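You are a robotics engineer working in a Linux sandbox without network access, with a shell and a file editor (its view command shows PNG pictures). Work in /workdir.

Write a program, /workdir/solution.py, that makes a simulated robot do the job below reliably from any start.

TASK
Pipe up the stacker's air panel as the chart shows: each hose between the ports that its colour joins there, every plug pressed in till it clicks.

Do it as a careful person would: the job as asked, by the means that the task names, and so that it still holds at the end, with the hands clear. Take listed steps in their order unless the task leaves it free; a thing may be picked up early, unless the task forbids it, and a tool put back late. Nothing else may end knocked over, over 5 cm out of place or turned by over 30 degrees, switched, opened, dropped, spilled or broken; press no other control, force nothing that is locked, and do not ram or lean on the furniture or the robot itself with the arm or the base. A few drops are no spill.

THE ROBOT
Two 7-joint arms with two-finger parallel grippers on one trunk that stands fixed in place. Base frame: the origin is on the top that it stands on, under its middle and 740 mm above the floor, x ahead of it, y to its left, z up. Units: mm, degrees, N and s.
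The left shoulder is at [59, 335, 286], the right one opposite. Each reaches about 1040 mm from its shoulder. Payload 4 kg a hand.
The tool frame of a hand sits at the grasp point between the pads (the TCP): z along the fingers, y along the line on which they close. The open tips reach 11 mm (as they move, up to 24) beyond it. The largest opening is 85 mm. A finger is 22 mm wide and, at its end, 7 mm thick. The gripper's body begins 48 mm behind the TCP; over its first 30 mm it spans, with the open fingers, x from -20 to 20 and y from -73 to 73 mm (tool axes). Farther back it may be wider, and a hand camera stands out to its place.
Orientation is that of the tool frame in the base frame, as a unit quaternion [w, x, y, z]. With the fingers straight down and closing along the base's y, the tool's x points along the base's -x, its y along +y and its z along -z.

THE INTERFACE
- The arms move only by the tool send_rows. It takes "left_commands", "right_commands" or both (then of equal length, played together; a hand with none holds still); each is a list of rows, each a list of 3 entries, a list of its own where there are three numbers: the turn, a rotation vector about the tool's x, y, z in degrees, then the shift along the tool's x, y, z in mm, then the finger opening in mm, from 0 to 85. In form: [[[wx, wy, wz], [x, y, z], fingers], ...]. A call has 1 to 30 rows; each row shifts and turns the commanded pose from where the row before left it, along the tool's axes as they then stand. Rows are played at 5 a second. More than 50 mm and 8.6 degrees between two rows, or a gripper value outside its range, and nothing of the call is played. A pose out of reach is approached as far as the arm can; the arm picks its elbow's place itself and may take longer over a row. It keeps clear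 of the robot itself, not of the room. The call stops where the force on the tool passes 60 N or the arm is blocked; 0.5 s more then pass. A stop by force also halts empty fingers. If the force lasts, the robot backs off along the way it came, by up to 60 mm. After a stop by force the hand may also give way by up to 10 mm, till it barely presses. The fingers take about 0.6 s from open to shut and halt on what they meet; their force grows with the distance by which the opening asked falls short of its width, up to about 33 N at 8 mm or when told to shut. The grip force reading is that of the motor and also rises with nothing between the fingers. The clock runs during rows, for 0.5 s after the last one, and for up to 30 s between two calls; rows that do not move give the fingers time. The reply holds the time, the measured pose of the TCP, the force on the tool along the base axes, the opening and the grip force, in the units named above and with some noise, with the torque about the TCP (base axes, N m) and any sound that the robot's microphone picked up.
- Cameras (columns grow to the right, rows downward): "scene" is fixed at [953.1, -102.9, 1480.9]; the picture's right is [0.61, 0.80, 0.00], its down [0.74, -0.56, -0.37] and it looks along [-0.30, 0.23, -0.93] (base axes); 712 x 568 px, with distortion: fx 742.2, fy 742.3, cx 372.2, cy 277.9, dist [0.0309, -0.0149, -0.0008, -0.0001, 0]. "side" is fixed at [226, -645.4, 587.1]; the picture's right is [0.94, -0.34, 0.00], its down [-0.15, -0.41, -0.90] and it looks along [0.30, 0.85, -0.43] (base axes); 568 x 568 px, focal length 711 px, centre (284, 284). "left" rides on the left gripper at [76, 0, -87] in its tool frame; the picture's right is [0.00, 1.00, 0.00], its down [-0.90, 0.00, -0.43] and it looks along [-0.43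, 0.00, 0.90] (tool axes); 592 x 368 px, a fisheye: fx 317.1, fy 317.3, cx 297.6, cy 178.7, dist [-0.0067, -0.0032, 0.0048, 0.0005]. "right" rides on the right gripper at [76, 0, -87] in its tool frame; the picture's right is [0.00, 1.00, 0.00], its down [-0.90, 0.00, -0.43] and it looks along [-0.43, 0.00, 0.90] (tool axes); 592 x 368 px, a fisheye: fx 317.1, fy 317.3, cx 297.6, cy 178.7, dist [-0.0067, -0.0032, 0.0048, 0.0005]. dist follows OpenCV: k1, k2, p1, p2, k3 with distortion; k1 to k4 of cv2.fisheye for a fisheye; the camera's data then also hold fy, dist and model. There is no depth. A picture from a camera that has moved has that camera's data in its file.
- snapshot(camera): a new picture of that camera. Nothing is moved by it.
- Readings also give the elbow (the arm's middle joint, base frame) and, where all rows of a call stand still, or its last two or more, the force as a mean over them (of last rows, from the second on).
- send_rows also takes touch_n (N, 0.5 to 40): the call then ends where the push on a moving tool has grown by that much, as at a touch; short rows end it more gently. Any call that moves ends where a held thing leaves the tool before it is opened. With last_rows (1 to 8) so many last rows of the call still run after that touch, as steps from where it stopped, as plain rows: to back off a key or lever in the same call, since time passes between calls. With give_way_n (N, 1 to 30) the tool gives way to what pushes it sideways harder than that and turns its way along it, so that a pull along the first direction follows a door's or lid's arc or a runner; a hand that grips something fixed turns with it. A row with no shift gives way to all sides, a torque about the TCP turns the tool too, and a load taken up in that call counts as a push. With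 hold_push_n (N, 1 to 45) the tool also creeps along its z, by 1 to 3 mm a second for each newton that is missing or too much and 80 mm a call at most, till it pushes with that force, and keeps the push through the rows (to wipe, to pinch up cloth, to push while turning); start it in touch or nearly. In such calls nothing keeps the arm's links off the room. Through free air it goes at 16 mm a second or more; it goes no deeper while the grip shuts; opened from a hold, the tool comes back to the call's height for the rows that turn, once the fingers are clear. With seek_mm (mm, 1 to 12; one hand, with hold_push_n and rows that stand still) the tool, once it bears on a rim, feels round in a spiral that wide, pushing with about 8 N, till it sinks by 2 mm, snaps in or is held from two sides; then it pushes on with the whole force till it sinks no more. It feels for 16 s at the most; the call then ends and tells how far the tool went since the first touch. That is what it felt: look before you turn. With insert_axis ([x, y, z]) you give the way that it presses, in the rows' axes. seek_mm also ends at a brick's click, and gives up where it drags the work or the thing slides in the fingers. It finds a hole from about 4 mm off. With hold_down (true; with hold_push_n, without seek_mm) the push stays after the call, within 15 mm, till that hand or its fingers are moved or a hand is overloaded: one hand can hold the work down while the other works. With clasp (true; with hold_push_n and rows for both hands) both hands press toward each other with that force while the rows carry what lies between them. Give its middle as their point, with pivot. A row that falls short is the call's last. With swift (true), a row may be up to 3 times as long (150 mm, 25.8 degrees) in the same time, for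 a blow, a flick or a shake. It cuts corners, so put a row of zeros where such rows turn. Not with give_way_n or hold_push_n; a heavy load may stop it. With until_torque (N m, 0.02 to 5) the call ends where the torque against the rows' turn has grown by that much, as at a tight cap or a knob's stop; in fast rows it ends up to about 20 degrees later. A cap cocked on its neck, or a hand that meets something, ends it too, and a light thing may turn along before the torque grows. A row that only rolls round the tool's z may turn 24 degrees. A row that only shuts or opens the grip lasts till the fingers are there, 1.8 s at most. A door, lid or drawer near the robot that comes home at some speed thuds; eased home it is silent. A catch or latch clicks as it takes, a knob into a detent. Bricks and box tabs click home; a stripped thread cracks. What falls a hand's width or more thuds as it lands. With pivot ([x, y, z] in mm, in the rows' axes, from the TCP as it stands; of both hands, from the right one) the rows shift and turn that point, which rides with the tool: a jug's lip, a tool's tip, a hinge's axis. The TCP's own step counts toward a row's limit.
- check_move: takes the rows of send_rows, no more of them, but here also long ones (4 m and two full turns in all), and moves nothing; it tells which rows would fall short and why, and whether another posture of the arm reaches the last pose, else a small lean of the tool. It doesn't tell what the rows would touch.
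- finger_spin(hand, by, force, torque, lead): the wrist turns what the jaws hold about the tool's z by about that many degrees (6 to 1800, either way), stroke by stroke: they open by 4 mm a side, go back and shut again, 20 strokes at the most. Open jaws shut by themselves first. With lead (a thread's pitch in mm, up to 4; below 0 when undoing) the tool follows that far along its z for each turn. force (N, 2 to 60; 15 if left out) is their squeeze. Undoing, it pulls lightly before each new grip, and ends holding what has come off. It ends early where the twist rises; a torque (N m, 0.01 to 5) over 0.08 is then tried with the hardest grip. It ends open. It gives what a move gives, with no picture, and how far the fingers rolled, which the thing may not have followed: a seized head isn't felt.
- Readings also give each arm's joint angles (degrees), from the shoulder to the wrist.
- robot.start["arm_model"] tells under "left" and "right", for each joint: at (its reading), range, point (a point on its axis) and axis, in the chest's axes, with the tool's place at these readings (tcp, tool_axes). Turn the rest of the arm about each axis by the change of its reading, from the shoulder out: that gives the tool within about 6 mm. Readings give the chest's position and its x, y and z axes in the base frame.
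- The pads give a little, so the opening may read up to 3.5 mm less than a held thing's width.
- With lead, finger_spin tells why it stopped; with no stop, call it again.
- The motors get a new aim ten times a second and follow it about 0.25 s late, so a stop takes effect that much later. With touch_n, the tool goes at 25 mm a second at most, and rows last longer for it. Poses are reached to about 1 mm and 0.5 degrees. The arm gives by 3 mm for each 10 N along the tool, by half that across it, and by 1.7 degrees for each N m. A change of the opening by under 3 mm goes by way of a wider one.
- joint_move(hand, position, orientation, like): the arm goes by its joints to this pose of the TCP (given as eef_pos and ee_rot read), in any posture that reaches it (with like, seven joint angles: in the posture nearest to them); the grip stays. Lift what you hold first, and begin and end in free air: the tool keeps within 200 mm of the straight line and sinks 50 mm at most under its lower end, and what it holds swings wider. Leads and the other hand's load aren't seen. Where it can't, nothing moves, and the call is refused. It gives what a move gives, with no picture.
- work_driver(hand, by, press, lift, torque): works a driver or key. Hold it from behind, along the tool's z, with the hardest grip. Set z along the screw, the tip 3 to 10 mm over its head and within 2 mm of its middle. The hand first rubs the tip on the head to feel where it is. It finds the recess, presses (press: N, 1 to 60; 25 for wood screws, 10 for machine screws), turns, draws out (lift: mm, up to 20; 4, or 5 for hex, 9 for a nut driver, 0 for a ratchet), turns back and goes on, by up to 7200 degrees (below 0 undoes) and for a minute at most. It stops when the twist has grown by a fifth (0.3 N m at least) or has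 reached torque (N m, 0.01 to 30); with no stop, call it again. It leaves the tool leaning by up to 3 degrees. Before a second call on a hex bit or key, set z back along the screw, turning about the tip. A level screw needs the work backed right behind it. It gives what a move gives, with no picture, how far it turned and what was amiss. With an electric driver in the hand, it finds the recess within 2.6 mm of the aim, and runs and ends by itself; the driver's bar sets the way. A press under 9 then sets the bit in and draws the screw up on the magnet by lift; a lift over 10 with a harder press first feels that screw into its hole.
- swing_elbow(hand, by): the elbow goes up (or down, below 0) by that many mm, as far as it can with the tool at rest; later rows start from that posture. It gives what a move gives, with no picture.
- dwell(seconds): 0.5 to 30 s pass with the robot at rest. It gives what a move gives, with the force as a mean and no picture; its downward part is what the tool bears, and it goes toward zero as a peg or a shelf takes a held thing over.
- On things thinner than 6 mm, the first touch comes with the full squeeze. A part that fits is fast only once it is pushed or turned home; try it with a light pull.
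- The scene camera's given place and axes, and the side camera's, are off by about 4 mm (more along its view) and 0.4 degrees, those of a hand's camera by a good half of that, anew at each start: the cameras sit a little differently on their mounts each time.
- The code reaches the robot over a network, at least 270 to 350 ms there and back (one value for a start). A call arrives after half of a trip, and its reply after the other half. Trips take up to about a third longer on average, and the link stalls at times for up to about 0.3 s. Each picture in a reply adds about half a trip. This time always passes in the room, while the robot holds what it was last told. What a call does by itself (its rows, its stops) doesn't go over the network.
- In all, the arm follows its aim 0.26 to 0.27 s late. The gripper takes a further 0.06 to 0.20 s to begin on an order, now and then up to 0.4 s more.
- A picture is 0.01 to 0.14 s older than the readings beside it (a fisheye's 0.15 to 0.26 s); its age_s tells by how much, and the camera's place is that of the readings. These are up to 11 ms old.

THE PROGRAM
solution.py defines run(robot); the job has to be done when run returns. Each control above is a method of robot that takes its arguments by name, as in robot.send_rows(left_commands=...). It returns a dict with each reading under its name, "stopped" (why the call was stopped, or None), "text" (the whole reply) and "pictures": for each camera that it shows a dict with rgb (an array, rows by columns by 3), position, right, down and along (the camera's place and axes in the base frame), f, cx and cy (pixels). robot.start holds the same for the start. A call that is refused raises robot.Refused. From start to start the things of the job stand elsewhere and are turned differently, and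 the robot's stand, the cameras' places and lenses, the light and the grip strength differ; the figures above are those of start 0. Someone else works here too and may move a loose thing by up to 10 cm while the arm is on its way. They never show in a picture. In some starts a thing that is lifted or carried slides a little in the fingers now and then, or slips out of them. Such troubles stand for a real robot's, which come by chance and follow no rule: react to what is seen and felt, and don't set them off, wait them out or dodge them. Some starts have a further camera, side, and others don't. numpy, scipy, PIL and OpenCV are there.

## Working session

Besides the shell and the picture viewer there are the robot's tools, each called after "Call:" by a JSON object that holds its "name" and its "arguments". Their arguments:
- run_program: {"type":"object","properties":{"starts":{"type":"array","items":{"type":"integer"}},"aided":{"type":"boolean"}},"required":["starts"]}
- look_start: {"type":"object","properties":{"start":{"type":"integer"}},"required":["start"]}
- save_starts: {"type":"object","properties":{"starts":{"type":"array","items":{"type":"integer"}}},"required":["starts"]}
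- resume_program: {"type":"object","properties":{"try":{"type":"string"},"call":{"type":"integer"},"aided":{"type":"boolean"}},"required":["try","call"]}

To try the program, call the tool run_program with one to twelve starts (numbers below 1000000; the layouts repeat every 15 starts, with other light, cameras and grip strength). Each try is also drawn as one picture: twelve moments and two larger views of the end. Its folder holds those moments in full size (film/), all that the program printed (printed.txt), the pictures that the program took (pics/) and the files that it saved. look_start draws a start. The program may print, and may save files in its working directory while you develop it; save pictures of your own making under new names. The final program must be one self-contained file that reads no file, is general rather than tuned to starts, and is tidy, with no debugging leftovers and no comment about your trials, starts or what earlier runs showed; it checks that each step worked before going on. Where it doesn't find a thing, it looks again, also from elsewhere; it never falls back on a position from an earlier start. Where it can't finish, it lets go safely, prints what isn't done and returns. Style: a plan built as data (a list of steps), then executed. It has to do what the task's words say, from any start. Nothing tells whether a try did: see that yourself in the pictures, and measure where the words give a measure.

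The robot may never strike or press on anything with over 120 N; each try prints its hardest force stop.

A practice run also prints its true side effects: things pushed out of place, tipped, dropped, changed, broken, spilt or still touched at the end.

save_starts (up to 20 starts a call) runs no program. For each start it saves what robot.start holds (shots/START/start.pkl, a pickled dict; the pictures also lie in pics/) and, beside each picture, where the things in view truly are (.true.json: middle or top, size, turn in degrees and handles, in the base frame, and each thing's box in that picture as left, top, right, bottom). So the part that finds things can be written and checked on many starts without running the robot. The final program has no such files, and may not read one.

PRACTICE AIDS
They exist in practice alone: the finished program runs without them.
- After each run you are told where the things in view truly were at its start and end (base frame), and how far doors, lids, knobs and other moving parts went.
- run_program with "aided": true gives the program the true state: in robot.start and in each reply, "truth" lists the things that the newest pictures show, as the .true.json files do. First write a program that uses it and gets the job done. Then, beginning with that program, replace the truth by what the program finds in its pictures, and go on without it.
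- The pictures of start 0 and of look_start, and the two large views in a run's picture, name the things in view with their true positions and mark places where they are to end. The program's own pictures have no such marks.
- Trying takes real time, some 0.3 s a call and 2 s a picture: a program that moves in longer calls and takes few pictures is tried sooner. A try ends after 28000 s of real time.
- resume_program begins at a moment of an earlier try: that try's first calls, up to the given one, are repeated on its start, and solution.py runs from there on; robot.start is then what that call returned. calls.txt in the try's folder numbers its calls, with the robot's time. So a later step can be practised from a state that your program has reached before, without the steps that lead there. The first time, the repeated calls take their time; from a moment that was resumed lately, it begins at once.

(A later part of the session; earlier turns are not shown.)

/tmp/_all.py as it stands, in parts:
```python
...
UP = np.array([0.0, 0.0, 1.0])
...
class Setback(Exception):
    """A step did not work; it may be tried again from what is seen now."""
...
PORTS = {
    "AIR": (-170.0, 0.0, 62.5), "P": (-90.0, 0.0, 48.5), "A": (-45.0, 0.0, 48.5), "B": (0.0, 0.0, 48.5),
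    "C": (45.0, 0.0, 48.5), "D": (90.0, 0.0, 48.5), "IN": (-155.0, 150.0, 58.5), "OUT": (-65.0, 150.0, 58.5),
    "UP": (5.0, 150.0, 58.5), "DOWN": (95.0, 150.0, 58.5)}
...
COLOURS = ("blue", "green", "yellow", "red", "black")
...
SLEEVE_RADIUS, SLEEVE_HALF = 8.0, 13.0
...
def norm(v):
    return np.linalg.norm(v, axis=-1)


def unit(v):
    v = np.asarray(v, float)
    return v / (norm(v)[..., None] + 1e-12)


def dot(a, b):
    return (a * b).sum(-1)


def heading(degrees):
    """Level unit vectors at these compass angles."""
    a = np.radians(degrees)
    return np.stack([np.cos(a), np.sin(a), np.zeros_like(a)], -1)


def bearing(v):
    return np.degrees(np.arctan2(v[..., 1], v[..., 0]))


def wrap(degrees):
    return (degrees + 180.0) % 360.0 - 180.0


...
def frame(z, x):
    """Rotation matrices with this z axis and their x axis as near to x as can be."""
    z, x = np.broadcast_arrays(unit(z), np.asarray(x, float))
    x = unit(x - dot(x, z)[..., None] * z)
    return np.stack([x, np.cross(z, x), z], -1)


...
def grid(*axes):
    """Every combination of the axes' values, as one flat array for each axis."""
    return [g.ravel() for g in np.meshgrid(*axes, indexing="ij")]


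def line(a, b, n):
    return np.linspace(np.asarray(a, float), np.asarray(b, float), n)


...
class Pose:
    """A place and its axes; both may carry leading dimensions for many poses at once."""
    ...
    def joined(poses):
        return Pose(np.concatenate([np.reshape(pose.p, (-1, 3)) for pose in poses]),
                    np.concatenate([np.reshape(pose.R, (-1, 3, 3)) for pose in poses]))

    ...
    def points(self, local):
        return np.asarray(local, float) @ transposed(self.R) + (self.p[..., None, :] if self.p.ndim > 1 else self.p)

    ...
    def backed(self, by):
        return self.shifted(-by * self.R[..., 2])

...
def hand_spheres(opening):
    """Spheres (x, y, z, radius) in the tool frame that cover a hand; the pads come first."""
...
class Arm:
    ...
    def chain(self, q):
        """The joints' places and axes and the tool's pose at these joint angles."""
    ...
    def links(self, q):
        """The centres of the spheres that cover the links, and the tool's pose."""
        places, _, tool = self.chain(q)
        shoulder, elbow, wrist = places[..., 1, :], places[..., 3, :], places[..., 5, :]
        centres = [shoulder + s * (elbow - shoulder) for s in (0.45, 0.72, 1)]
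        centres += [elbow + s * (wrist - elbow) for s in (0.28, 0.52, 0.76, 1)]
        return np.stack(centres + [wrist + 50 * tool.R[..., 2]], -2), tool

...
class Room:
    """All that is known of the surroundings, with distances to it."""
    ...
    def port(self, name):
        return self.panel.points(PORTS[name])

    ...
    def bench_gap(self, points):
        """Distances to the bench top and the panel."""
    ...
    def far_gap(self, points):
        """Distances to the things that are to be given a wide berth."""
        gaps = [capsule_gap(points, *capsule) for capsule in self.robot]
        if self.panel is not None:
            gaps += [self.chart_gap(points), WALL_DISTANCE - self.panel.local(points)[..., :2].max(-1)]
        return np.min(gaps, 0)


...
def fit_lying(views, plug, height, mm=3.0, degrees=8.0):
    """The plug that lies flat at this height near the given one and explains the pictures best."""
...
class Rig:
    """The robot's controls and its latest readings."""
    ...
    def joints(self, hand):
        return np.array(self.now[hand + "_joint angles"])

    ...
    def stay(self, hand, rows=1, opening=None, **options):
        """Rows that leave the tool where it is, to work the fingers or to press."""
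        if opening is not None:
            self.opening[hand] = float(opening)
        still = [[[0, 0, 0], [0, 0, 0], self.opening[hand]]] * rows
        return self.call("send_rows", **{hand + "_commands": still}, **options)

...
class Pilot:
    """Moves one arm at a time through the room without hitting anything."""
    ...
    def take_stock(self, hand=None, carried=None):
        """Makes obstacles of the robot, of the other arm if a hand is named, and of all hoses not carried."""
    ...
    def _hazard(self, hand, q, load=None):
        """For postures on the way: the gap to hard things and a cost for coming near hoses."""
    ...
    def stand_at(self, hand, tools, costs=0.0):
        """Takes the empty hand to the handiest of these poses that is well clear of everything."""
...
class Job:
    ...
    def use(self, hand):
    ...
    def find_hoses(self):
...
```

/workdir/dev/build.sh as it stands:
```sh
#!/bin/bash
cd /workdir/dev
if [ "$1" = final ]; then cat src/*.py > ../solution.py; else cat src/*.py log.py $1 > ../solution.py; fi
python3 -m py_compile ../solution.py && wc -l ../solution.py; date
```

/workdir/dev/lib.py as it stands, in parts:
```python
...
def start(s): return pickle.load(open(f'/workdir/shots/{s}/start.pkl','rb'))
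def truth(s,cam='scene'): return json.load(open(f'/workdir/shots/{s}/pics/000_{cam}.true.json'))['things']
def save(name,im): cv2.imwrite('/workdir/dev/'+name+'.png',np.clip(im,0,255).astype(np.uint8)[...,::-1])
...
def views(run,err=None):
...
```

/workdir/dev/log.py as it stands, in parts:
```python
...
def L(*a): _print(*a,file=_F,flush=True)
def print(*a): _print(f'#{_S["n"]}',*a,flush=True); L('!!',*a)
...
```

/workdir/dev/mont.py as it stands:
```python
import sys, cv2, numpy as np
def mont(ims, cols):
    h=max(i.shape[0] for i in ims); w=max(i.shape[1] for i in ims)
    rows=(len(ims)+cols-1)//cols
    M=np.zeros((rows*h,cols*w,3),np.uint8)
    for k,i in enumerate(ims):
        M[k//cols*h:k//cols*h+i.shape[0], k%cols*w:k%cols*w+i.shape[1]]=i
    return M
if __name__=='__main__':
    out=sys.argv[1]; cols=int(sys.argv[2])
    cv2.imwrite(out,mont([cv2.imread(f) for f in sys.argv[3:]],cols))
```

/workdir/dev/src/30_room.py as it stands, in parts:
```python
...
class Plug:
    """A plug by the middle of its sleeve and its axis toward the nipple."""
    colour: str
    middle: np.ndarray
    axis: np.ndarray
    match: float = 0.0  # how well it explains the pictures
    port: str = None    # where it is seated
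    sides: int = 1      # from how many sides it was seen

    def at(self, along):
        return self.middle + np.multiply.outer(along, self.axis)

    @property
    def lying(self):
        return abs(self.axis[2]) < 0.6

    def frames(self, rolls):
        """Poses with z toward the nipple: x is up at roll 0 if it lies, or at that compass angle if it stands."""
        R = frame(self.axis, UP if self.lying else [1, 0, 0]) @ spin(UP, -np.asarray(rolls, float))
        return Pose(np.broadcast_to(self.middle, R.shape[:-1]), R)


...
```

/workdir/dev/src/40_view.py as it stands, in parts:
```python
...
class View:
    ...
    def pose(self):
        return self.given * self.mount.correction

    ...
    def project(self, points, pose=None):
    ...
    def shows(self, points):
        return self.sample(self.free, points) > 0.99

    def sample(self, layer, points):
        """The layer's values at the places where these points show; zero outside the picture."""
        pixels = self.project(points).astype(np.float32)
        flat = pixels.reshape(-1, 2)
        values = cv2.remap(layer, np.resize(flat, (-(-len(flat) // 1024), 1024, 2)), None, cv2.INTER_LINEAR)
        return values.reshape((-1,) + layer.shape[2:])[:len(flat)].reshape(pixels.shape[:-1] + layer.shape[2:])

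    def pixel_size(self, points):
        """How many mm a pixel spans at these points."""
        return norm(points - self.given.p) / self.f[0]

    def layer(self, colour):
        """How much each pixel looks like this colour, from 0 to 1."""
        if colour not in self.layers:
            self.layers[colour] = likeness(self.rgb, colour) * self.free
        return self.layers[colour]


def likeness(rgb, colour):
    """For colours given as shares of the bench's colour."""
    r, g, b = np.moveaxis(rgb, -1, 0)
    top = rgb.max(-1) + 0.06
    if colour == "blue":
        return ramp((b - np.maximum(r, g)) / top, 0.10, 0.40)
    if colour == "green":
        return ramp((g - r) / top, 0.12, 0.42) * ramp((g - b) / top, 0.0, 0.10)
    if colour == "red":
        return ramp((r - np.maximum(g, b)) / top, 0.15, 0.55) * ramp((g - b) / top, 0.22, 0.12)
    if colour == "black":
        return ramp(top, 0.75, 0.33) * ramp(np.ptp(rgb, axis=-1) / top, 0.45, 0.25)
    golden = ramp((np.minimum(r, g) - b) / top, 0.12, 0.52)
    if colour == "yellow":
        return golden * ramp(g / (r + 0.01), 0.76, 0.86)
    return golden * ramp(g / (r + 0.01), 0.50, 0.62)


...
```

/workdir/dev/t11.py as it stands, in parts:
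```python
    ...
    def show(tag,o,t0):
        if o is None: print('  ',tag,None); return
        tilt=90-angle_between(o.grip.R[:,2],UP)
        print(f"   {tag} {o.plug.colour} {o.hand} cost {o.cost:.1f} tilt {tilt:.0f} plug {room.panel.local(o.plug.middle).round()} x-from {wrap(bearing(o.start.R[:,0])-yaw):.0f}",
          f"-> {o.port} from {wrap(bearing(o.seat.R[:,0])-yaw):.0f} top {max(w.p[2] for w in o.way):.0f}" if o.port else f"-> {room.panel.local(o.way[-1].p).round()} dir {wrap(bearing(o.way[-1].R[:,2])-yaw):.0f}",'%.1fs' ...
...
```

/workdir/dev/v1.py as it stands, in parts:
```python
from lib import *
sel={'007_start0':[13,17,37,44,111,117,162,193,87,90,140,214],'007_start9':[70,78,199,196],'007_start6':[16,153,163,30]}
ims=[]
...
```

View /workdir/dev/m1.png

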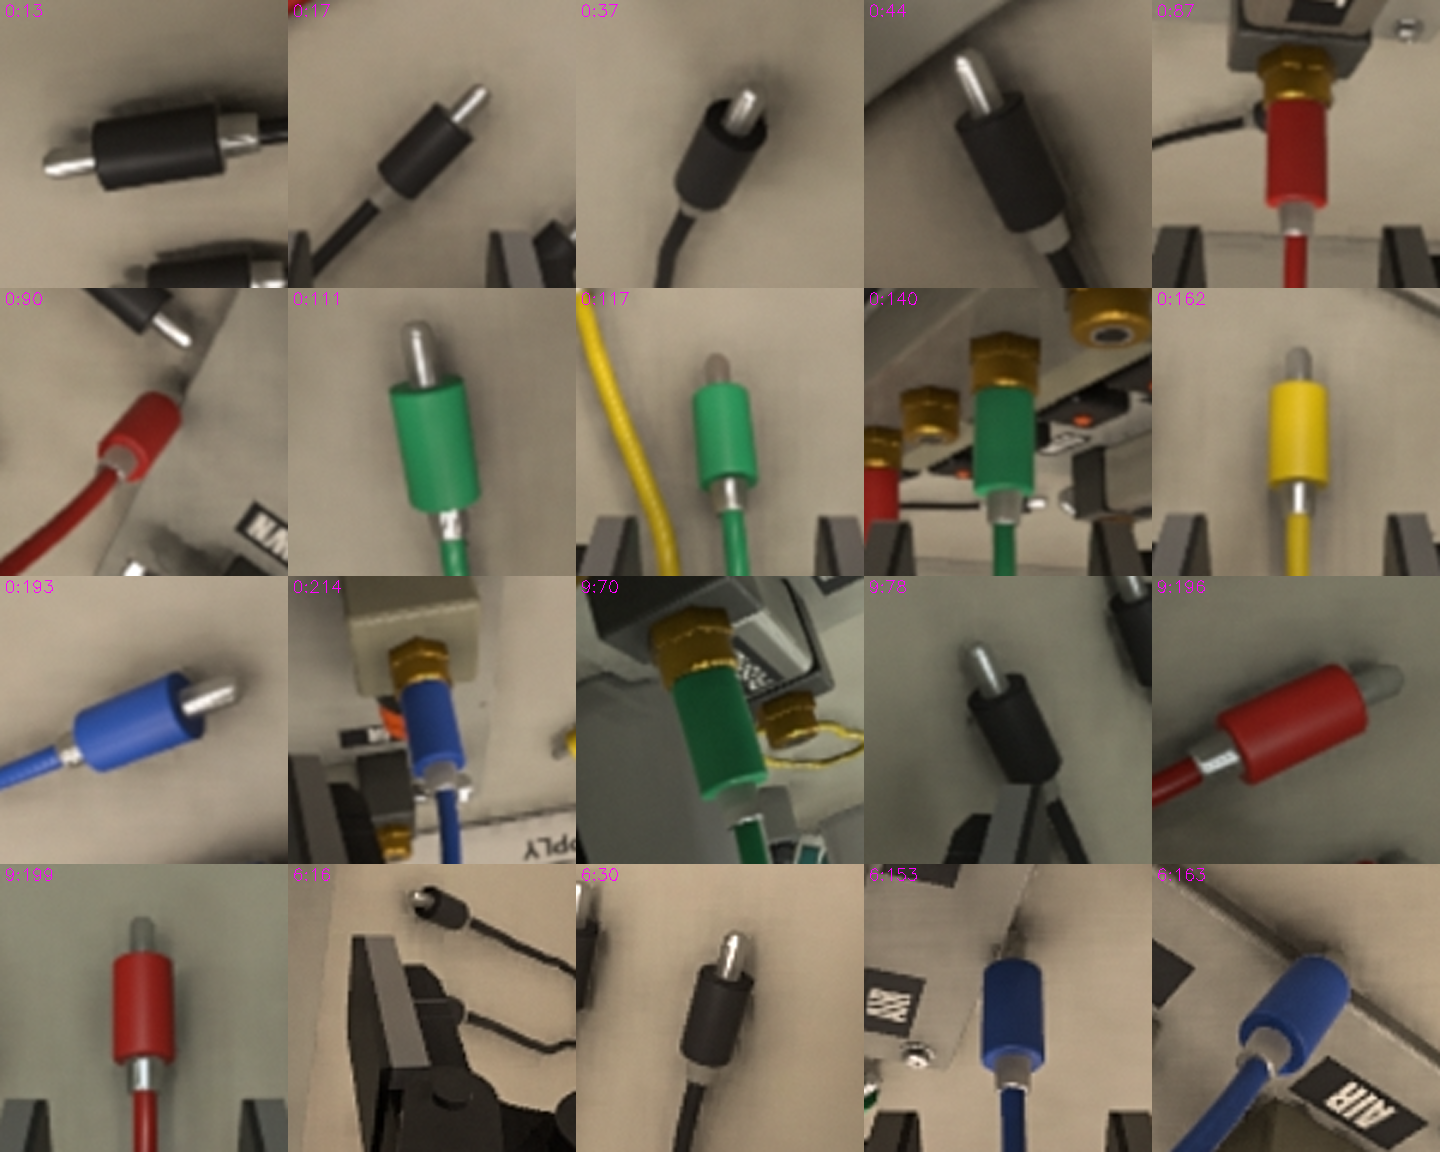

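```bash
cd /workdir/dev; cat > x1.py <<'E'

def run(robot):
    job=Job(robot); rig=job.rig
    for f in (job.find_panel,job.read_chart): f()
    job.scene_panel=job.room.panel; job.find_hoses()
    rec=[]; sw=Rig.swing
    rng=np.random.default_rng(int(abs(job.room.panel.p[0])*100))
    def one(hand,q,goal,level):
        a=rig.joints(hand)
        try:
            sw(rig,hand,q,goal); rec.append(dict(a=a,b=q,ok=True,r=rig.joints(hand),level=level,dt=rig.now['time'])); return True
        except Setback as e:
            rec.append(dict(a=a,b=q,ok=False,why=str(e),level=level))
            if 'refused' not in str(e): raise
            return False
    def swing(self,hand,q,goal=None,level=0):
        if one(hand,q,goal,level): return
        if level>=3: raise Setback('gave up')
        swing(self,hand,(rig.joints(hand)+q)/2,None,level+1); swing(self,hand,q,goal,level+1)
    Rig.swing=swing
    rig.stay('left',opening=32)
    plugs=[p for h in job.room.hoses.values() for p in h.plugs]
    t0=time.time()
    while time.time()-t0<560:
        if rng.random()<0.6: target=plugs[rng.integers(len(plugs))].middle
        else: target=job.room.port(list(PORTS)[rng.integers(10)])
        az=rng.uniform(0,360); roll=rng.uniform(0,360)
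        T=Pose(target,frame(heading(az)*0.7-0.7*UP,heading(az+rng.choice([0,180,90])))).backed(rng.uniform(90,200))
        try: job.pilot.stand_at('left',Pose.joined([T]))
        except Setback as e: L('x',e)
        pickle.dump(dict(rec=rec,panel=(job.room.panel.p,job.room.panel.R),chart=(job.room.chart.p,job.room.chart.R),right=rig.joints('right')),open('rec.pkl','wb'))
    _print(len(rec),sum(not r['ok'] for r in rec))
E
./build.sh x1.py
```

```text
1864 ../solution.py
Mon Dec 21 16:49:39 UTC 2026
```

Call:
{"name": "run_program", "arguments": {"starts": [0,9,6,13], "aided": true}}

```text
start 0: the program ran to its end; ended at 723 s after 162 calls; force stops 1, the hardest at 60 N; side effects: none; picture: runs/008_start0/film.png
truly, at the start (base frame, mm): blue air hose middle [358.0, 30.0, 4.0]; blue hose plug middle [466.0, 79.0, 8.0], turned 126.0 degrees; blue hose plug middle [438.0, 117.0, 8.0], turned 126.0 degrees; green air hose middle [306.0, 76.0, 9.0]; green hose plug middle [396.0, 157.0, 8.0], turned 145.0 degrees; green hose plug middle [335.0, 192.0, 9.0], turned 152.0 degrees; yellow air hose middle [275.0, 169.0, 4.0]; yellow hose plug middle [329.0, 275.0, 8.0], turned 166.0 degrees; yellow hose plug middle [278.0, 288.0, 8.0], turned 164.0 degrees; red air hose middle [853.0, 561.0, 4.0]; red hose plug middle [798.0, 456.0, 8.0], turned 141.0 degrees; red hose plug middle [761.0, 486.0, 8.0], turned 141.0 degrees; black air hose middle [778.0, 703.0, 4.0]; black hose plug middle [762.0, 585.0, 8.0], turned 161.0 degrees; black hose plug middle [717.0, 601.0, 8.0], turned 161.0 degrees; hose chart middle [289.0, 521.0, 133.0], turned 47.0 degrees
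truly, at the end (base frame, mm): blue air hose middle [358.0, 30.0, 4.0]; blue hose plug middle [466.0, 79.0, 8.0], turned 126.0 degrees; blue hose plug middle [438.0, 117.0, 8.0], turned 126.0 degrees; green air hose middle [306.0, 76.0, 9.0]; green hose plug middle [396.0, 157.0, 8.0], turned 145.0 degrees; green hose plug middle [335.0, 192.0, 9.0], turned 152.0 degrees; yellow air hose middle [275.0, 169.0, 4.0]; yellow hose plug middle [329.0, 275.0, 8.0], turned 166.0 degrees; yellow hose plug middle [278.0, 288.0, 8.0], turned 164.0 degrees; red air hose middle [853.0, 561.0, 4.0]; red hose plug middle [798.0, 456.0, 8.0], turned 141.0 degrees; red hose plug middle [761.0, 486.0, 8.0], turned 141.0 degrees; black air hose middle [778.0, 703.0, 4.0]; black hose plug middle [762.0, 585.0, 8.0], turned 161.0 degrees; black hose plug middle [717.0, 601.0, 8.0], turned 161.0 degrees; hose chart middle [293.0, 522.0, 133.0], turned 46.0 degrees
157 4

start 9: the program ran to its end; ended at 700 s after 145 calls; force stops 0; side effects: none; picture: runs/008_start9/film.png
truly, at the start (base frame, mm): blue air hose middle [371.0, 131.0, 4.0]; blue hose plug middle [372.0, 250.0, 8.0], turned -169.0 degrees; blue hose plug middle [325.0, 240.0, 8.0], turned -169.0 degrees; green air hose middle [227.0, 134.0, 4.0]; green hose plug middle [256.0, 248.0, 8.0], turned 178.0 degrees; green hose plug middle [208.0, 250.0, 8.0], turned 178.0 degrees; yellow air hose middle [99.0, 125.0, 4.0]; yellow hose plug middle [102.0, 243.0, 8.0], turned -170.0 degrees; yellow hose plug middle [55.0, 235.0, 8.0], turned -170.0 degrees; red air hose middle [361.0, 865.0, 4.0]; red hose plug middle [308.0, 759.0, 8.0], turned 142.0 degrees; red hose plug middle [270.0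, 789.0, 8.0], turned 142.0 degrees; black air hose middle [63.0, 865.0, 4.0]; black hose plug middle [126.0, 765.0, 8.0], turned -159.0 degrees; black hose plug middle [82.0, 748.0, 8.0], turned -159.0 degrees; decaf pod middle [260.0, -200.0, 22.0], turned 103.0 degrees
truly, at the end (base frame, mm): blue air hose middle [371.0, 131.0, 4.0]; blue hose plug middle [372.0, 250.0, 8.0], turned -169.0 degrees; blue hose plug middle [325.0, 240.0, 8.0], turned -169.0 degrees; green air hose middle [227.0, 134.0, 4.0]; green hose plug middle [256.0, 248.0, 8.0], turned 178.0 degrees; green hose plug middle [208.0, 250.0, 8.0], turned 178.0 degrees; yellow air hose middle [99.0, 125.0, 4.0]; yellow hose plug middle [102.0, 243.0, 8.0], turned -170.0 degrees; yellow hose plug middle [55.0, 235.0, 8.0], turned -170.0 degrees; red air hose middle [361.0, 865.0, 4.0]; red hose plug middle [308.0, 759.0, 8.0], turned 142.0 degrees; red hose plug middle [270.0, 789.0, 8.0], turned 142.0 degrees; black air hose middle [63.0, 865.0, 4.0]; black hose plug middle [126.0, 765.0, 8.0], turned -159.0 degrees; black hose plug middle [82.0, 748.0, 8.0], turned -159.0 degrees; hose chart middle [-75.0, 601.0, 133.0], turned 88.0 degrees
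truly, parts that move: stapler arm turns from 0 (shut) to 9 (open) degrees: -0 at the start, -0 to -0 on the way, -0 at the end
140 0

start 6: the program ran to its end; ended at 763 s after 166 calls; force stops 0; side effects: none; picture: runs/008_start6/film.png
truly, at the start (base frame, mm): blue air hose middle [418.0, 4.0, 4.0]; blue hose plug middle [526.0, 51.0, 8.0], turned 125.0 degrees; blue hose plug middle [499.0, 90.0, 8.0], turned 125.0 degrees; green air hose middle [328.0, 28.0, 4.0]; green hose plug middle [421.0, 100.0, 8.0], turned 139.0 degrees; green hose plug middle [385.0, 131.0, 8.0], turned 139.0 degrees; yellow air hose middle [306.0, 148.0, 4.0]; yellow hose plug middle [397.0, 224.0, 8.0], turned 142.0 degrees; yellow hose plug middle [359.0, 254.0, 8.0], turned 142.0 degrees; red air hose middle [887.0, 544.0, 4.0]; red hose plug middle [806.0, 457.0, 8.0], turned 125.0 degrees; red hose plug middle [778.0, 496.0, 8.0], turned 125.0 degrees; black air hose middle [810.0, 649.0, 4.0]; black hose plug middle [750.0, 548.0, 8.0], turned 138.0 degrees; black hose plug middle [714.0, 580.0, 8.0], turned 138.0 degrees; hose chart middle [464.0, 619.0, 133.0], turned 42.0 degrees
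truly, at the end (base frame, mm): blue air hose middle [418.0, 4.0, 4.0]; blue hose plug middle [526.0, 51.0, 8.0], turned 125.0 degrees; blue hose plug middle [499.0, 90.0, 8.0], turned 125.0 degrees; green air hose middle [328.0, 28.0, 4.0]; green hose plug middle [421.0, 100.0, 8.0], turned 139.0 degrees; green hose plug middle [385.0, 131.0, 8.0], turned 139.0 degrees; yellow air hose middle [306.0, 148.0, 4.0]; yellow hose plug middle [397.0, 224.0, 8.0], turned 142.0 degrees; yellow hose plug middle [359.0, 254.0, 8.0], turned 142.0 degrees; red air hose middle [887.0, 544.0, 4.0]; red hose plug middle [806.0, 457.0, 8.0], turned 125.0 degrees; red hose plug middle [778.0, 496.0, 8.0], turned 125.0 degrees; black air hose middle [810.0, 649.0, 4.0]; black hose plug middle [750.0, 548.0, 8.0], turned 138.0 degrees; black hose plug middle [714.0, 580.0, 8.0], turned 138.0 degrees; hose chart middle [464.0, 619.0, 133.0], turned 42.0 degrees
truly, parts that move: stapler arm turns from 0 (shut) to 9 (open) degrees: -0 at the start, -0 to -0 on the way, -0 at the end
161 0

start 13: the program ran to its end; ended at 736 s after 159 calls; force stops 0; side effects: none; picture: runs/008_start13/film.png
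truly, at the start (base frame, mm): blue air hose middle [342.0, 108.0, 4.0]; blue hose plug middle [397.0, 213.0, 8.0], turned 164.0 degrees; blue hose plug middle [351.0, 226.0, 8.0], turned 164.0 degrees; green air hose middle [268.0, 147.0, 4.0]; green hose plug middle [301.0, 260.0, 8.0], turned 175.0 degrees; green hose plug middle [254.0, 264.0, 8.0], turned 175.0 degrees; yellow air hose middle [190.0, 122.0, 4.0]; yellow hose plug middle [212.0, 239.0, 8.0], turned -179.0 degrees; yellow hose plug middle [164.0, 238.0, 8.0], turned -179.0 degrees; red air hose middle [395.0, 870.0, 4.0]; red hose plug middle [393.0, 752.0, 8.0], turned 167.0 degrees; red hose plug middle [346.0, 762.0, 8.0], turned 167.0 degrees; black air hose middle [255.0, 861.0, 4.0]; black hose plug middle [239.0, 743.0, 8.0], turned 160.0 degrees; black hose plug middle [193.0, 759.0, 8.0], turned 160.0 degrees; hose chart middle [-86.0, 629.0, 133.0], turned 95.0 degrees
truly, at the end (base frame, mm): blue air hose middle [342.0, 108.0, 4.0]; blue hose plug middle [397.0, 213.0, 8.0], turned 164.0 degrees; blue hose plug middle [351.0, 226.0, 8.0], turned 164.0 degrees; green air hose middle [268.0, 147.0, 4.0]; green hose plug middle [301.0, 260.0, 8.0], turned 175.0 degrees; green hose plug middle [254.0, 264.0, 8.0], turned 175.0 degrees; yellow air hose middle [190.0, 122.0, 4.0]; yellow hose plug middle [212.0, 239.0, 8.0], turned -179.0 degrees; yellow hose plug middle [164.0, 238.0, 8.0], turned -179.0 degrees; red air hose middle [395.0, 870.0, 4.0]; red hose plug middle [393.0, 752.0, 8.0], turned 167.0 degrees; red hose plug middle [346.0, 762.0, 8.0], turned 167.0 degrees; black air hose middle [255.0, 861.0, 4.0]; black hose plug middle [239.0, 743.0, 8.0], turned 160.0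 degrees; black hose plug middle [193.0, 759.0, 8.0], turned 160.0 degrees; hose chart middle [-86.0, 629.0, 133.0], turned 95.0 degrees
152 0
```

```bash
cd /workdir/dev; cat > t12.py <<'E'
from lib import *
d=pickle.load(open('/workdir/runs/008_start0/rec.pkl','rb'))
S=start(0)
class R: start=S
rig=Rig(R); room=Room(); room.panel=Pose(*d['panel']); room.chart=Pose(*d['chart']); pil=Pilot(rig,room); pil.take_stock('left')
arm=rig.arms['left']
print(room.chart.p,bearing(room.chart.R[:,0]))
for i,r in enumerate(d['rec']):
    if not r['ok'] or r['level']:
        q=line(r['a'],r['b'],12); hard,soft=pil._hazard('left',q); T=arm.chain(q)[2]
        print(i,r['ok'],r['level'],r['a'].round(),r['b'].round(),T.p[0].round(),T.p[-1].round(),hard.round(),r.get('why','')[:60])
E
python3 t12.py; grep -n "60 N\|force" ../runs/008_start0/log.txt | cut -c1-260 | head
```

```text
[357.97 454.76   0.  ] 46.66976752368273
73 False 0 [  75.   36.    0.  125. -108.  -48. -154.] [  28.   54.   32.   88.  -14.  -75. -110.] [363.  55. 107.] [856. 211. 473.] [57. 57. 57. 57. 57. 57. 57. 57. 57. 57. 57. 57.] joint_move was refused: it found no way there; nothing moved
74 True 1 [  75.   36.    0.  125. -108.  -48. -154.] [  51.   45.   16.  106.  -61.  -62. -132.] [363.  55. 107.] [703. 109. 294.] [57. 57. 57. 57. 57. 57. 57. 57. 57. 57. 57. 57.] 
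75 True 1 [  50.   45.   15.  106.  -61.  -62. -132.] [  28.   54.   32.   88.  -14.  -75. -110.] [702. 110. 294.] [856. 211. 473.] [57. 57. 57. 57. 57. 57. 57. 57. 57. 57. 57. 57.] 
80 False 0 [-29.  78.  60.  41.  80. -98. -68.] [  6.  63.   4.  87.  -9. -90. -75.] [702. 655.  92.] [857. 307. 360.] [24. 35. 46. 56. 58. 57. 57. 57. 57. 57. 57. 57.] joint_move was refused: it found no way there; nothing moved
81 False 1 [-29.  78.  60.  41.  80. -98. -68.] [-11.  70.  32.  64.  36. -94. -71.] [702. 655.  92.] [866. 421. 328.] [24. 30. 35. 40. 46. 51. 56. 58. 58. 58. 57. 57.] joint_move was refused: it found no way there; nothing moved
82 True 2 [-29.  78.  60.  41.  80. -98. -68.] [-20.  74.  46.  52.  58. -96. -69.] [702. 655.  92.] [816. 514. 213.] [24. 27. 30. 32. 35. 38. 40. 43. 46. 48. 51. 53.] 
83 True 2 [-21.  74.  43.  52.  60. -95. -69.] [-11.  70.  32.  64.  36. -94. -71.] [816. 515. 214.] [866. 421. 328.] [52. 55. 58. 58. 58. 58. 58. 58. 57. 57. 57. 57.] 
84 True 1 [-13.  70.  29.  64.  38. -93. -70.] [  6.  63.   4.  87.  -9. -90. -75.] [866. 422. 329.] [857. 307. 360.] [57. 57. 57. 57. 57. 57. 57. 57. 57. 57. 57. 57.] 
151 False 0 [ 10.  52.  -8.  83. -92.  -7. -31.] [-41.  64. -17.  58. -36.  57.  12.] [806. 145. 104.] [738. 526.  93.] [57. 57. 57. 57. 57. 57. 57. 57. 53. 49. 46. 42.] the left arm was stopped on its way: stopped (left hand): th
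276:   #157 t=697 cpu 0 real 2 l dq 69  p[881.9 482.1 102.4] q[-41  73 -53  70 -81 -12  12] F[ 1.3  1.8 -1.9] w31.5   stopped (left hand): the force on the tool passed its limit at 60 N (the readings are from after the stop); th
277:x the left arm was stopped on its way: stopped (left hand): the force on the tool passed its limit at 60 N (the readings are from after the stop); the commanded pose is now the measured one
```

```bash
cd /workdir/dev; cat > t13.py <<'E'
from lib import *
import re
S=start(0)
class R: start=S
rig=Rig(R); arm=rig.arms['left']
T=arm.chain(np.array([-41,73,-53,70,-81,-12,12.]))[2]; sp=hand_spheres(32); P=T.points(sp[:,:3])
d=pickle.load(open('/workdir/runs/008_start0/rec.pkl','rb'))
room=Room(); room.panel=Pose(*d['panel']); room.chart=Pose(*d['chart']); pil=Pilot(rig,room); pil.take_stock('left')
print(T.p,T.R[:,2],(room.bench_gap(P)-sp[:,3]).min(),(room.far_gap(P)-sp[:,3]).min()); L_,_=arm.links(np.array([-41,73,-53,70,-81,-12,12.])); print(L_.round(),room.far_gap(L_)-arm.LINK_RADII)
rows=[]
for s in (0,9,6,13):
    d=pickle.load(open(f'/workdir/runs/008_start{s}/rec.pkl','rb')); rec=d['rec']
    for p,r in zip(rec,rec[1:]):
        if r['ok'] and p['ok']:
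            rows.append((s,r['dt']-p['dt'],np.abs(r['r']-r['a']).max(),np.abs(r['r']-r['b']).max(),norm(arm.chain(r['a'])[2].p-arm.chain(r['r'])[2].p),norm(r['r']-r['a']),*r['a'],*r['r']))
A=np.array(rows); np.save('/tmp/A.npy',A)
print('dq pct',np.percentile(A[:,3],[50,90,97,99,100]))
import matplotlib; matplotlib.use('agg'); import matplotlib.pyplot as plt
fig,ax=plt.subplots(1,2,figsize=(12,4.5)); ax[0].scatter(A[:,2],A[:,1],c=A[:,4],s=8); ax[1].scatter(A[:,4],A[:,1],c=A[:,2],s=8); plt.savefig('m1.png')
E
python3 t13.py
```

```text
[882.44 492.03 102.9 ] [ 0.82 -0.09 -0.57] 71.39993683573013 175.2521844802352
[[192. 454. 343.]
 [273. 525. 378.]
 [357. 599. 414.]
 [433. 577. 376.]
 [499. 558. 344.]
 [565. 539. 312.]
 [630. 519. 280.]
 [671. 515. 251.]] [ 17.28  51.83  56.4  101.05 140.74 178.43 207.15 240.9 ]
dq pct [  1.35   4.31   6.91   9.88 162.93]Traceback (most recent call last):
  File "/workdir/dev/t13.py", line 18, in <module>
    import matplotlib; matplotlib.use('agg'); import matplotlib.pyplot as plt
    ^^^^^^^^^^^^^^^^^
ModuleNotFoundError: No module named 'matplotlib'
```

```bash
cd /workdir/dev; cat > t13.py <<'E'
from lib import *
import re
S=start(0)
class R: start=S
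rig=Rig(R); arm=rig.arms['left']
rows=[]
for s in (0,9,6,13):
    d=pickle.load(open(f'/workdir/runs/008_start{s}/rec.pkl','rb')); rec=d['rec']
    cpu=[int(m.group(1)) for m in re.finditer(r'cpu (\d+) real \d+ l dq',open(f'/workdir/runs/008_start{s}/log.txt').read())]
    ok=[r for r in rec if r['ok'] or 'stopped' in r['why']]
    cpu=cpu[-len(ok):]
    for p,r,c in zip(ok,ok[1:],cpu[1:]):
        if r['ok'] and p['ok']:
            P=arm.chain(line(r['a'],r['r'],20))[2].p
            rows.append((s,r['dt']-p['dt']-c,np.abs(r['r']-r['a']).max(),np.abs(r['r']-r['b']).max(),norm(np.diff(P,axis=0)).sum(),c,*r['a'],*r['r']))
A=np.array(rows)
X=np.stack([np.ones(len(A)),A[:,2]],1); w=np.linalg.lstsq(X,A[:,1],rcond=None)[0]; res=A[:,1]-X@w
print(w,np.percentile(res,[0,5,25,50,75,95,99,100]))
for i in np.argsort(-res)[:14]: print(f'{res[i]:.1f}',A[i,:6].round(1),A[i,6:13].round(),A[i,13:].round())
i=A[:,3].argmax(); print(A[i].round())
print(truth(0)[-1])
E
python3 t13.py
```

```text
[1.05 0.05] [-4.93 -0.39 -0.08  0.05  0.15  0.28  0.47  1.36]
1.4 [  0.    7.5 100.7   1.6 361.    0. ] [  61.   40.   44.  118.   44.   23. -112.] [ 18.  58.  42.  95. 141.  -3. -11.]
0.8 [  0.    2.8  19.8   2.3 219.    0. ] [-29.  78.  60.  41.  80. -98. -68.] [-21.  74.  43.  52.  60. -95. -69.]
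0.6 [ 13.    4.2  50.1   2.4 476.5   0. ] [-46.  41. -23. 108. 154. -62. 139.] [-56.  34. -31.  95. 107. -12. 150.]
0.6 [  0.    4.   47.1   1.1 397.8   0. ] [  75.   36.    0.  125. -108.  -48. -154.] [  50.   45.   15.  106.  -61.  -62. -132.]
0.5 [ 13.    4.1  50.2   2.9 270.9   2. ] [ 4. 52. -2. 82. -6. 90. 82.] [ 23.  29.  27. 123.  38.  53. 133.]
0.5 [  6.    4.   49.    0.3 256.2   0. ] [  40.   54.   74.  131.   86.  -94. -119.] [  42.   27.   61.  102.  117.  -45. -146.]
0.5 [ 13.    5.4  76.8   2.2 423.9   0. ] [ -6.  38.  22. 110. -25.  80.  89.] [ -2.  43.   9. 106. -86.   4.  54.]
0.4 [  6.    5.   69.5  10.6 390.4   0. ] [70. 38. 21. 95. 34. 67. 56.] [ 60.  40.  -1. 107. -36.  -1.  24.]
0.4 [ 13.    5.7  83.4   2.7 284.1   0. ] [-134.   28.  -34.  128.  150.  -54.  139.] [-82.  28. -27. 120.  69.  12.  56.]
0.4 [ 13.    4.6  62.2   4.2 215.2   0. ] [ -10.   56.   44.  102.   11.   48. -115.] [ -49.   43.   31.  107.   73.  -13. -111.]
0.4 [ 13.    4.8  66.2   1.1 195.8   2. ] [-23.  58. -43.  96.  17.  81. 143.] [-42.  38. -24. 115.  10.  76.  77.]
0.4 [ 13.    5.2  75.1   1.1 383.7   1. ] [  28.   29.   32.  118.   32.   59. -132.] [ -7.  43.  24.  98.  95. -16. -69.]
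0.4 [ 13.    4.8  67.2   1.8 480.9   0. ] [  5.  57.   0.  79. -12.  88. -11.] [-62.  38.  57. 127. -26.  82.  24.]
0.4 [  0.    2.9  29.7   0.7 149.2   0. ] [   4.   58.  -39.   96. -149.  -86. -109.] [  -8.   45.  -46.   96. -136.  -87.  -80.]
[   0.    6.  163.  163.  342.    0.   16.   45.    2.   95.  -63.   28.   51.   61.   40.   44.  118.   44.   23. -112.]
{'name': 'hose chart', 'centre': [289.0, 521.0, 133.0], 'size': [420.0, 193.0, 265.0], 'yaw': 47.0, 'tilt': 0, 'foot_top_z': [0.0, 265.0], 'box': [317, 44, 517, 193]}
```

```bash
cd /workdir/dev; cat > t14.py <<'E'
from lib import *
for s in range(20):
    S=start(s); out={}
    for cam in S['pictures']:
        for t in truth(s,cam):
            if 'hose' not in t['name'] or 'chart' in t['name']: out[t['name']]=(np.array(t['centre']).astype(int).tolist(),t['size'] if 'chart' not in t['name'] else t['yaw'])
    print(s,np.round(S['left_eef_pos']).astype(int),np.round(S['right_eef_pos']).astype(int),out)
E
python3 t14.py; python3 -c "
import cv2,sys
sys.path.insert(0,'/workdir/dev')
from mont import mont
ims=[cv2.resize(cv2.imread(f'/workdir/shots/{s}/pics/000_scene.png'),(480,383)) for s in (0,2,4,6,9,13)]
cv2.imwrite('/workdir/dev/m1.png',mont(ims,3))"
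```

```text
0 [466 565 281] [ 499 -335  281] {'hose chart': ([289, 521, 133], 47.0)}
1 [404 597 359] [ 499 -335  244] {'hose chart': ([430, 646, 133], 46.0)}
2 [396 447 331] [453  81 282] {'decaf pod': ([260, -200, 22], [50.0, 50.0, 45.0])}
3 [483 535 272] [374  38 241] {'decaf pod': ([260, -200, 22], [50.0, 50.0, 45.0])}
4 [453 542 339] [ 499 -335  244] {'hose chart': ([447, 603, 133], 39.0)}
5 [393 489 345] [ 499 -335  244] {'hose chart': ([349, 615, 133], 48.0)}
6 [522 522 273] [ 499 -335  244] {'hose chart': ([464, 619, 133], 42.0)}
7 [440 499 318] [ 499 -335  244] {'hose chart': ([404, 581, 133], 43.0)}
8 [372 503 356] [ 499 -335  244] {'hose chart': ([433, 626, 133], 51.0)}
9 [406 620 322] [375  26 281] {'decaf pod': ([260, -200, 22], [50.0, 50.0, 45.0])}
10 [495 506 299] [ 499 -335  244] {'hose chart': ([393, 594, 133], 51.0)}
11 [451 526 369] [ 499 -335  244] {'hose chart': ([258, 553, 133], 46.0)}
12 [408 474 327] [ 499 -335  327] {'hose chart': ([378, 582, 133], 46.0)}
13 [206 781 267] [374  37 329] {'hose chart': ([-86, 629, 133], 95.0)}
14 [169 663 310] [374  37 354] {'hose chart': ([-101, 610, 133], 86.0)}
15 [421 643 282] [ 499 -336  281] {'hose chart': ([289, 521, 133], 47.0)}
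16 [387 517 331] [ 499 -336  244] {'hose chart': ([430, 646, 133], 46.0)}
17 [ 62 676 343] [372  57 241] {'hose chart': ([-54, 632, 133], 92.0)}
18 [168 662 371] [452  87 298] {'hose chart': ([-56, 621, 133], 86.0)}
19 [450 577 294] [ 499 -335  244] {'hose chart': ([447, 603, 133], 39.0)}
```

View /workdir/dev/m1.png

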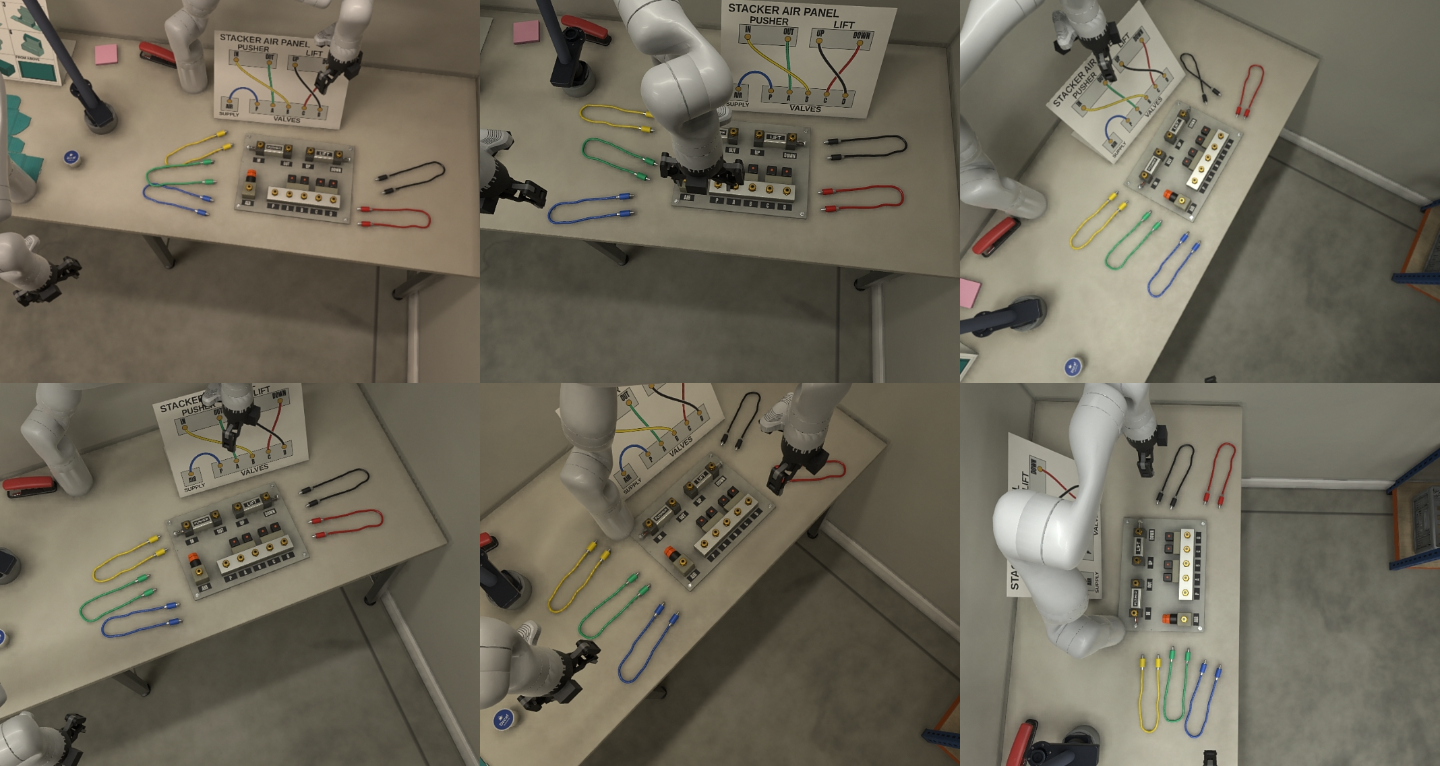

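```bash
cd /workdir/dev; cp -r src src_007; python3 - <<'E'
import re
p='src/40_view.py'; s=open(p).read()
old=s[s.index("    def sample(self, layer, points):"):s.index("    def pixel_size")]
new='''    def sample(self, layer, points):
        """The layer's values at the places where these points show."""
        return values_at(layer, self.project(points))

'''
s=s.replace(old,new)
s=s.replace('''def likeness(rgb, colour):''','''def values_at(layer, pixels, blend=cv2.INTER_LINEAR):
    """A layer's values at these pixels; zero outside the picture."""
    flat = pixels.astype(np.float32).reshape(-1, 2)
    values = cv2.remap(layer, np.resize(flat, (-(-len(flat) // 1024), 1024, 2)), None, blend)
    return values.reshape((-1,) + layer.shape[2:])[:len(flat)].reshape(pixels.shape[:-1] + layer.shape[2:])


def likeness(rgb, colour):''')
open(p,'w').write(s)
E
cat > src/48_outline.py <<'E'
# ---------------------------------------------------------------- measuring a plug by the outline of its sleeve

SIDE_POINTS = grid([-1.0, 1.0], np.linspace(-10.5, 10.5, 8))     # side, place along the sleeve
END_POINTS = grid([-1.0, 1.0], np.radians([-60, -49, -38, 38, 49, 60]))  # end, angle round its rim
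EDGE_NOISE, VIEW_SHIFT, VIEW_BLOOM = 0.3, 0.7, 0.25              # pixels, mm, pixels


def outline(view, middles, axes, nudge=0.0):
    """The pixels of points on the outlines of sleeves; nudge slides the points along the outline."""
    middles, axes = middles[..., None, :], axes[..., None, :]
    eye = view.pose.p - middles
    height = dot(eye, axes)[..., None]
    near, share = unit(eye - height * axes), SLEEVE_RADIUS / np.maximum(norm(eye - height * axes)[..., None], 9)
    across = np.cross(axes, near)
    side, along = (v[:, None] for v in SIDE_POINTS)
    sides = (along + nudge) * axes + SLEEVE_RADIUS * (side * np.sqrt(1 - share ** 2) * across + share * near)
    end, angle = END_POINTS[0][:, None], END_POINTS[1][:, None] + nudge / SLEEVE_RADIUS
    bulge = np.where(end * height > SLEEVE_HALF, -1, 1)
    ends = end * SLEEVE_HALF * axes + SLEEVE_RADIUS * (np.sin(angle) * across + bulge * np.cos(angle) * near)
    return view.project(middles + np.concatenate([sides, ends], -2))


def find_edges(view, colour, middle, axis, reach):
    """Seeks the sleeve's edge across its outline: the pixels, the normals, which are found and which are in sight."""
    pixels = outline(view, middle, axis)
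    normals = unit(outline(view, middle, axis, 0.3) - pixels)[:, ::-1] * [1, -1]
    normals *= np.sign(dot(normals, pixels - view.project(middle)))[:, None]
    t = np.arange(-reach - 3, reach + 3.01, 0.25)
    lines = pixels[:, None] + t[:, None] * normals[:, None]
    rgb, like = values_at(view.rgb, lines, cv2.INTER_CUBIC), values_at(view.layer(colour), lines)
    slope = norm(np.roll(rgb, 2, 1) - np.roll(rgb, -2, 1))
    leaves = np.roll(like, 7, 1) - np.roll(like, -7, 1)
    best = (slope * leaves.clip(0) * np.exp(-0.5 * (t / reach) ** 2) * (np.abs(t) <= reach)).argmax(1)
    rows = np.arange(len(best))
    weight = (slope - 0.5 * slope[rows, best, None]).clip(1e-9) * (np.abs(t - t[best, None]) < 1.6)
    offset = weight @ t / weight.sum(1)
    free = values_at(view.free, lines)
    in_sight = free[:, np.abs(t) <= 3].min(1) > 0.99
    return pixels + offset[:, None] * normals, normals, in_sight & (leaves[rows, best] > 0.25), in_sight


def measure(views, plug, level=None):
    """Fits a plug to its edges in the pictures, as lying flat with its middle at a level if one is given.

    Each picture may be a little shifted and blurred on its own.  The result has the fit's misfit,
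    the least share of edges that agree in a picture, and how far its place and axis may be off.
    """
    base = frame(plug.axis, UP if plug.lying else [1, 0, 0])
    x = np.zeros(5 + 3 * len(views))
    spread = np.array([30, 30, 30, 40, 40] + [VIEW_SHIFT, VIEW_SHIFT, VIEW_BLOOM] * len(views))
    steps = np.vstack([np.zeros(len(x)), 0.02 * np.eye(len(x))])

    def unpack(x):
        own = x[..., 5:].reshape(x.shape[:-1] + (-1, 3))
        middle = plug.middle + x[..., :3]
        axis = unit(np.insert(np.radians(x[..., 3:5]), 2, 1.0, -1) @ base.T)
        return middle, axis, [(middle + own[..., i, :2] @ view.pose.R[:, :2].T, own[..., i, 2:]) for i, view in enumerate(views)]

    for reach in (6.0, 4.0, 2.5, 2.0):
        _, axis, seen = unpack(x)
        edges = [find_edges(view, plug.colour, place, axis, reach) for view, (place, _) in zip(views, seen)]
        found = np.concatenate([edge[2] for edge in edges])
        for _ in range(4):
            middle, axis, seen = unpack(x + steps)
            misses = np.hstack([dot(outline(view, place, axis) - pixels, normals) + bloom
                                for view, (place, bloom), (pixels, normals, _, _) in zip(views, seen, edges)]) / EDGE_NOISE
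            beliefs = (x + steps) / spread
            if level is not None:
                beliefs = np.column_stack([beliefs, (middle[:, 2] - level) / 0.6, np.degrees(axis[:, 2]) / 1.0])
            trust = found / np.sqrt(1 + (misses[0] / reach) ** 2)
            terms = np.hstack([misses * trust, beliefs])
            J = (terms[1:] - terms[0]) / 0.02
            x = x - np.linalg.solve(J @ J.T + 0.02 * np.eye(len(x)), J @ terms[0])
    in_sight = np.array([edge[3] for edge in edges])
    errors = np.where(found, np.abs(misses[0]), 99).reshape(in_sight.shape)
    covariance = np.linalg.inv(J @ J.T)
    fit = Plug(plug.colour, *unpack(x)[:2], views=list(views))
    fit.misfit = (4 * np.log1p((np.minimum(errors, 5) / 2) ** 2) * in_sight).sum() + (beliefs[0] ** 2).sum()
    fit.agreement = ((errors < 3) & in_sight).sum(1) / np.maximum(in_sight.sum(1), 14)
    fit.doubt = np.sqrt([np.linalg.eigvalsh(block)[-1] for block in (covariance[:3, :3], covariance[3:5, 3:5])])
    return fit


E
sed -i 's/^    sides: int = 1      # from how many sides it was seen/    sides: int = 1      # from how many sides it was seen\n    views: list = ()/' src/30_room.py
cat > t15.py <<'E'
from lib import *
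# accuracy of measure() from near-true starts
rng=np.random.default_rng(0)
rows=[]
for run in ('007_start0','007_start9','007_start6'):
    V,_=views(run); V=[v for v in V if v.cam=='left' and v.truth and v.n>11]
    for i,v in enumerate(V):
        for t in v.truth:
            if not t['name'].endswith('plug') or t['tilt']<84 or t['centre'][2]>10: continue
            c=np.array(t['centre']); col=t['name'].split()[0]
            if norm(c-v.pose.p)>260 or not v.shows(c+np.array([[20,0,0],[-20,0,0],[0,20,0],[0,-20,0]])).all() or v.opening<20: continue
            ax=heading(t['yaw']-90.); g=Plug(col,c-1.5*ax+rng.normal(0,.8,3)*[1,1,0],unit(ax+rng.normal(0,.04,3)))
            g=fit_lying([v],g,8.0,2,3)
            if g.match<.5: continue
            t0=time.time(); a=measure([v],g,8.0); b=measure([v],g); dt=time.time()-t0
            rows.append((COLOURS.index(col),norm(c-v.pose.p),g.match,a.agreement[0],a.misfit,b.misfit,*(a.at(1.5)-c),wrap(bearing(a.axis)-bearing(ax)),b.middle[2]-8,np.degrees(np.arcsin(b.axis[2])),*b.doubt,dt))
A=np.array(rows); print(len(A))
print('dist match agree misfit free | ex ey ez yaw | freez pitch doubt doubt dt')
for k,c in enumerate(COLOURS):
    B=A[A[:,0]==k][:,1:]; print(c,len(B)); print(' med',np.median(B,0)); print(' p10',np.percentile(B,10,0)); print(' p90',np.percentile(B,90,0))
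E
python3 t15.py
```

```text
127
dist match agree misfit free | ex ey ez yaw | freez pitch doubt doubt dt
blue 41
 med [210.11   0.97   1.    15.66  13.26   0.02  -0.56  -0.36  -0.03  -3.49   0.17   2.89   3.17   0.03]
 p10 [156.3    0.89   0.96   9.62   4.53  -2.07  -1.38  -0.64  -0.64  -5.12  -2.95   1.33   2.31   0.03]
 p90 [253.03   1.     1.    25.18  22.78   1.05   0.58  -0.13   0.5   -1.2    2.61   5.41   4.22   0.04]
green 44
 med [201.67   0.97   0.98  18.96  15.51  -0.16  -0.23  -0.36   0.04  -3.01   0.15   2.36   3.6    0.03]
 p10 [174.43   0.86   0.93  10.08   6.7   -2.63  -1.07  -0.67  -0.62  -4.47  -3.6    1.55   2.51   0.03]
 p90 [228.97   1.     1.    27.84  25.1    1.06   0.63  -0.1    0.53  -1.17   3.83   4.42   4.3    0.04]
yellow 41
 med [218.49   0.91   1.    16.1   13.34   0.12  -0.37  -0.29   0.12  -5.51   2.2    3.65   3.44   0.03]
 p10 [173.89   0.87   0.93  11.14   8.48  -1.08  -1.26  -0.53  -0.71  -8.57  -3.6    1.95   2.52   0.03]
 p90 [252.03   0.99   1.    25.89  19.39   1.22   0.85  -0.15   0.78  -1.91   6.22   5.97   4.43   0.04]
red 0
 med [nan nan nan nan nan nan nan nan nan nan nan nan nan nan]
numpy/_core/fromnumeric.py:3860: RuntimeWarning: Mean of empty slice.
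  return _methods._mean(a, axis=axis, dtype=dtype,
numpy/_core/_methods.py:136: RuntimeWarning: invalid value encountered in divide
  ret = um.true_divide(
Traceback (most recent call last):
  File "/workdir/dev/t15.py", line 20, in <module>
    B=A[A[:,0]==k][:,1:]; print(c,len(B)); print(' med',np.median(B,0)); print(' p10',np.percentile(B,10,0)); print(' p90',np.percentile(B,90,0))
                                                                                      ~~~~~~~~~~~~~^^^^^^^^
IndexError: index -1 is out of bounds for axis 0 with size 0
```

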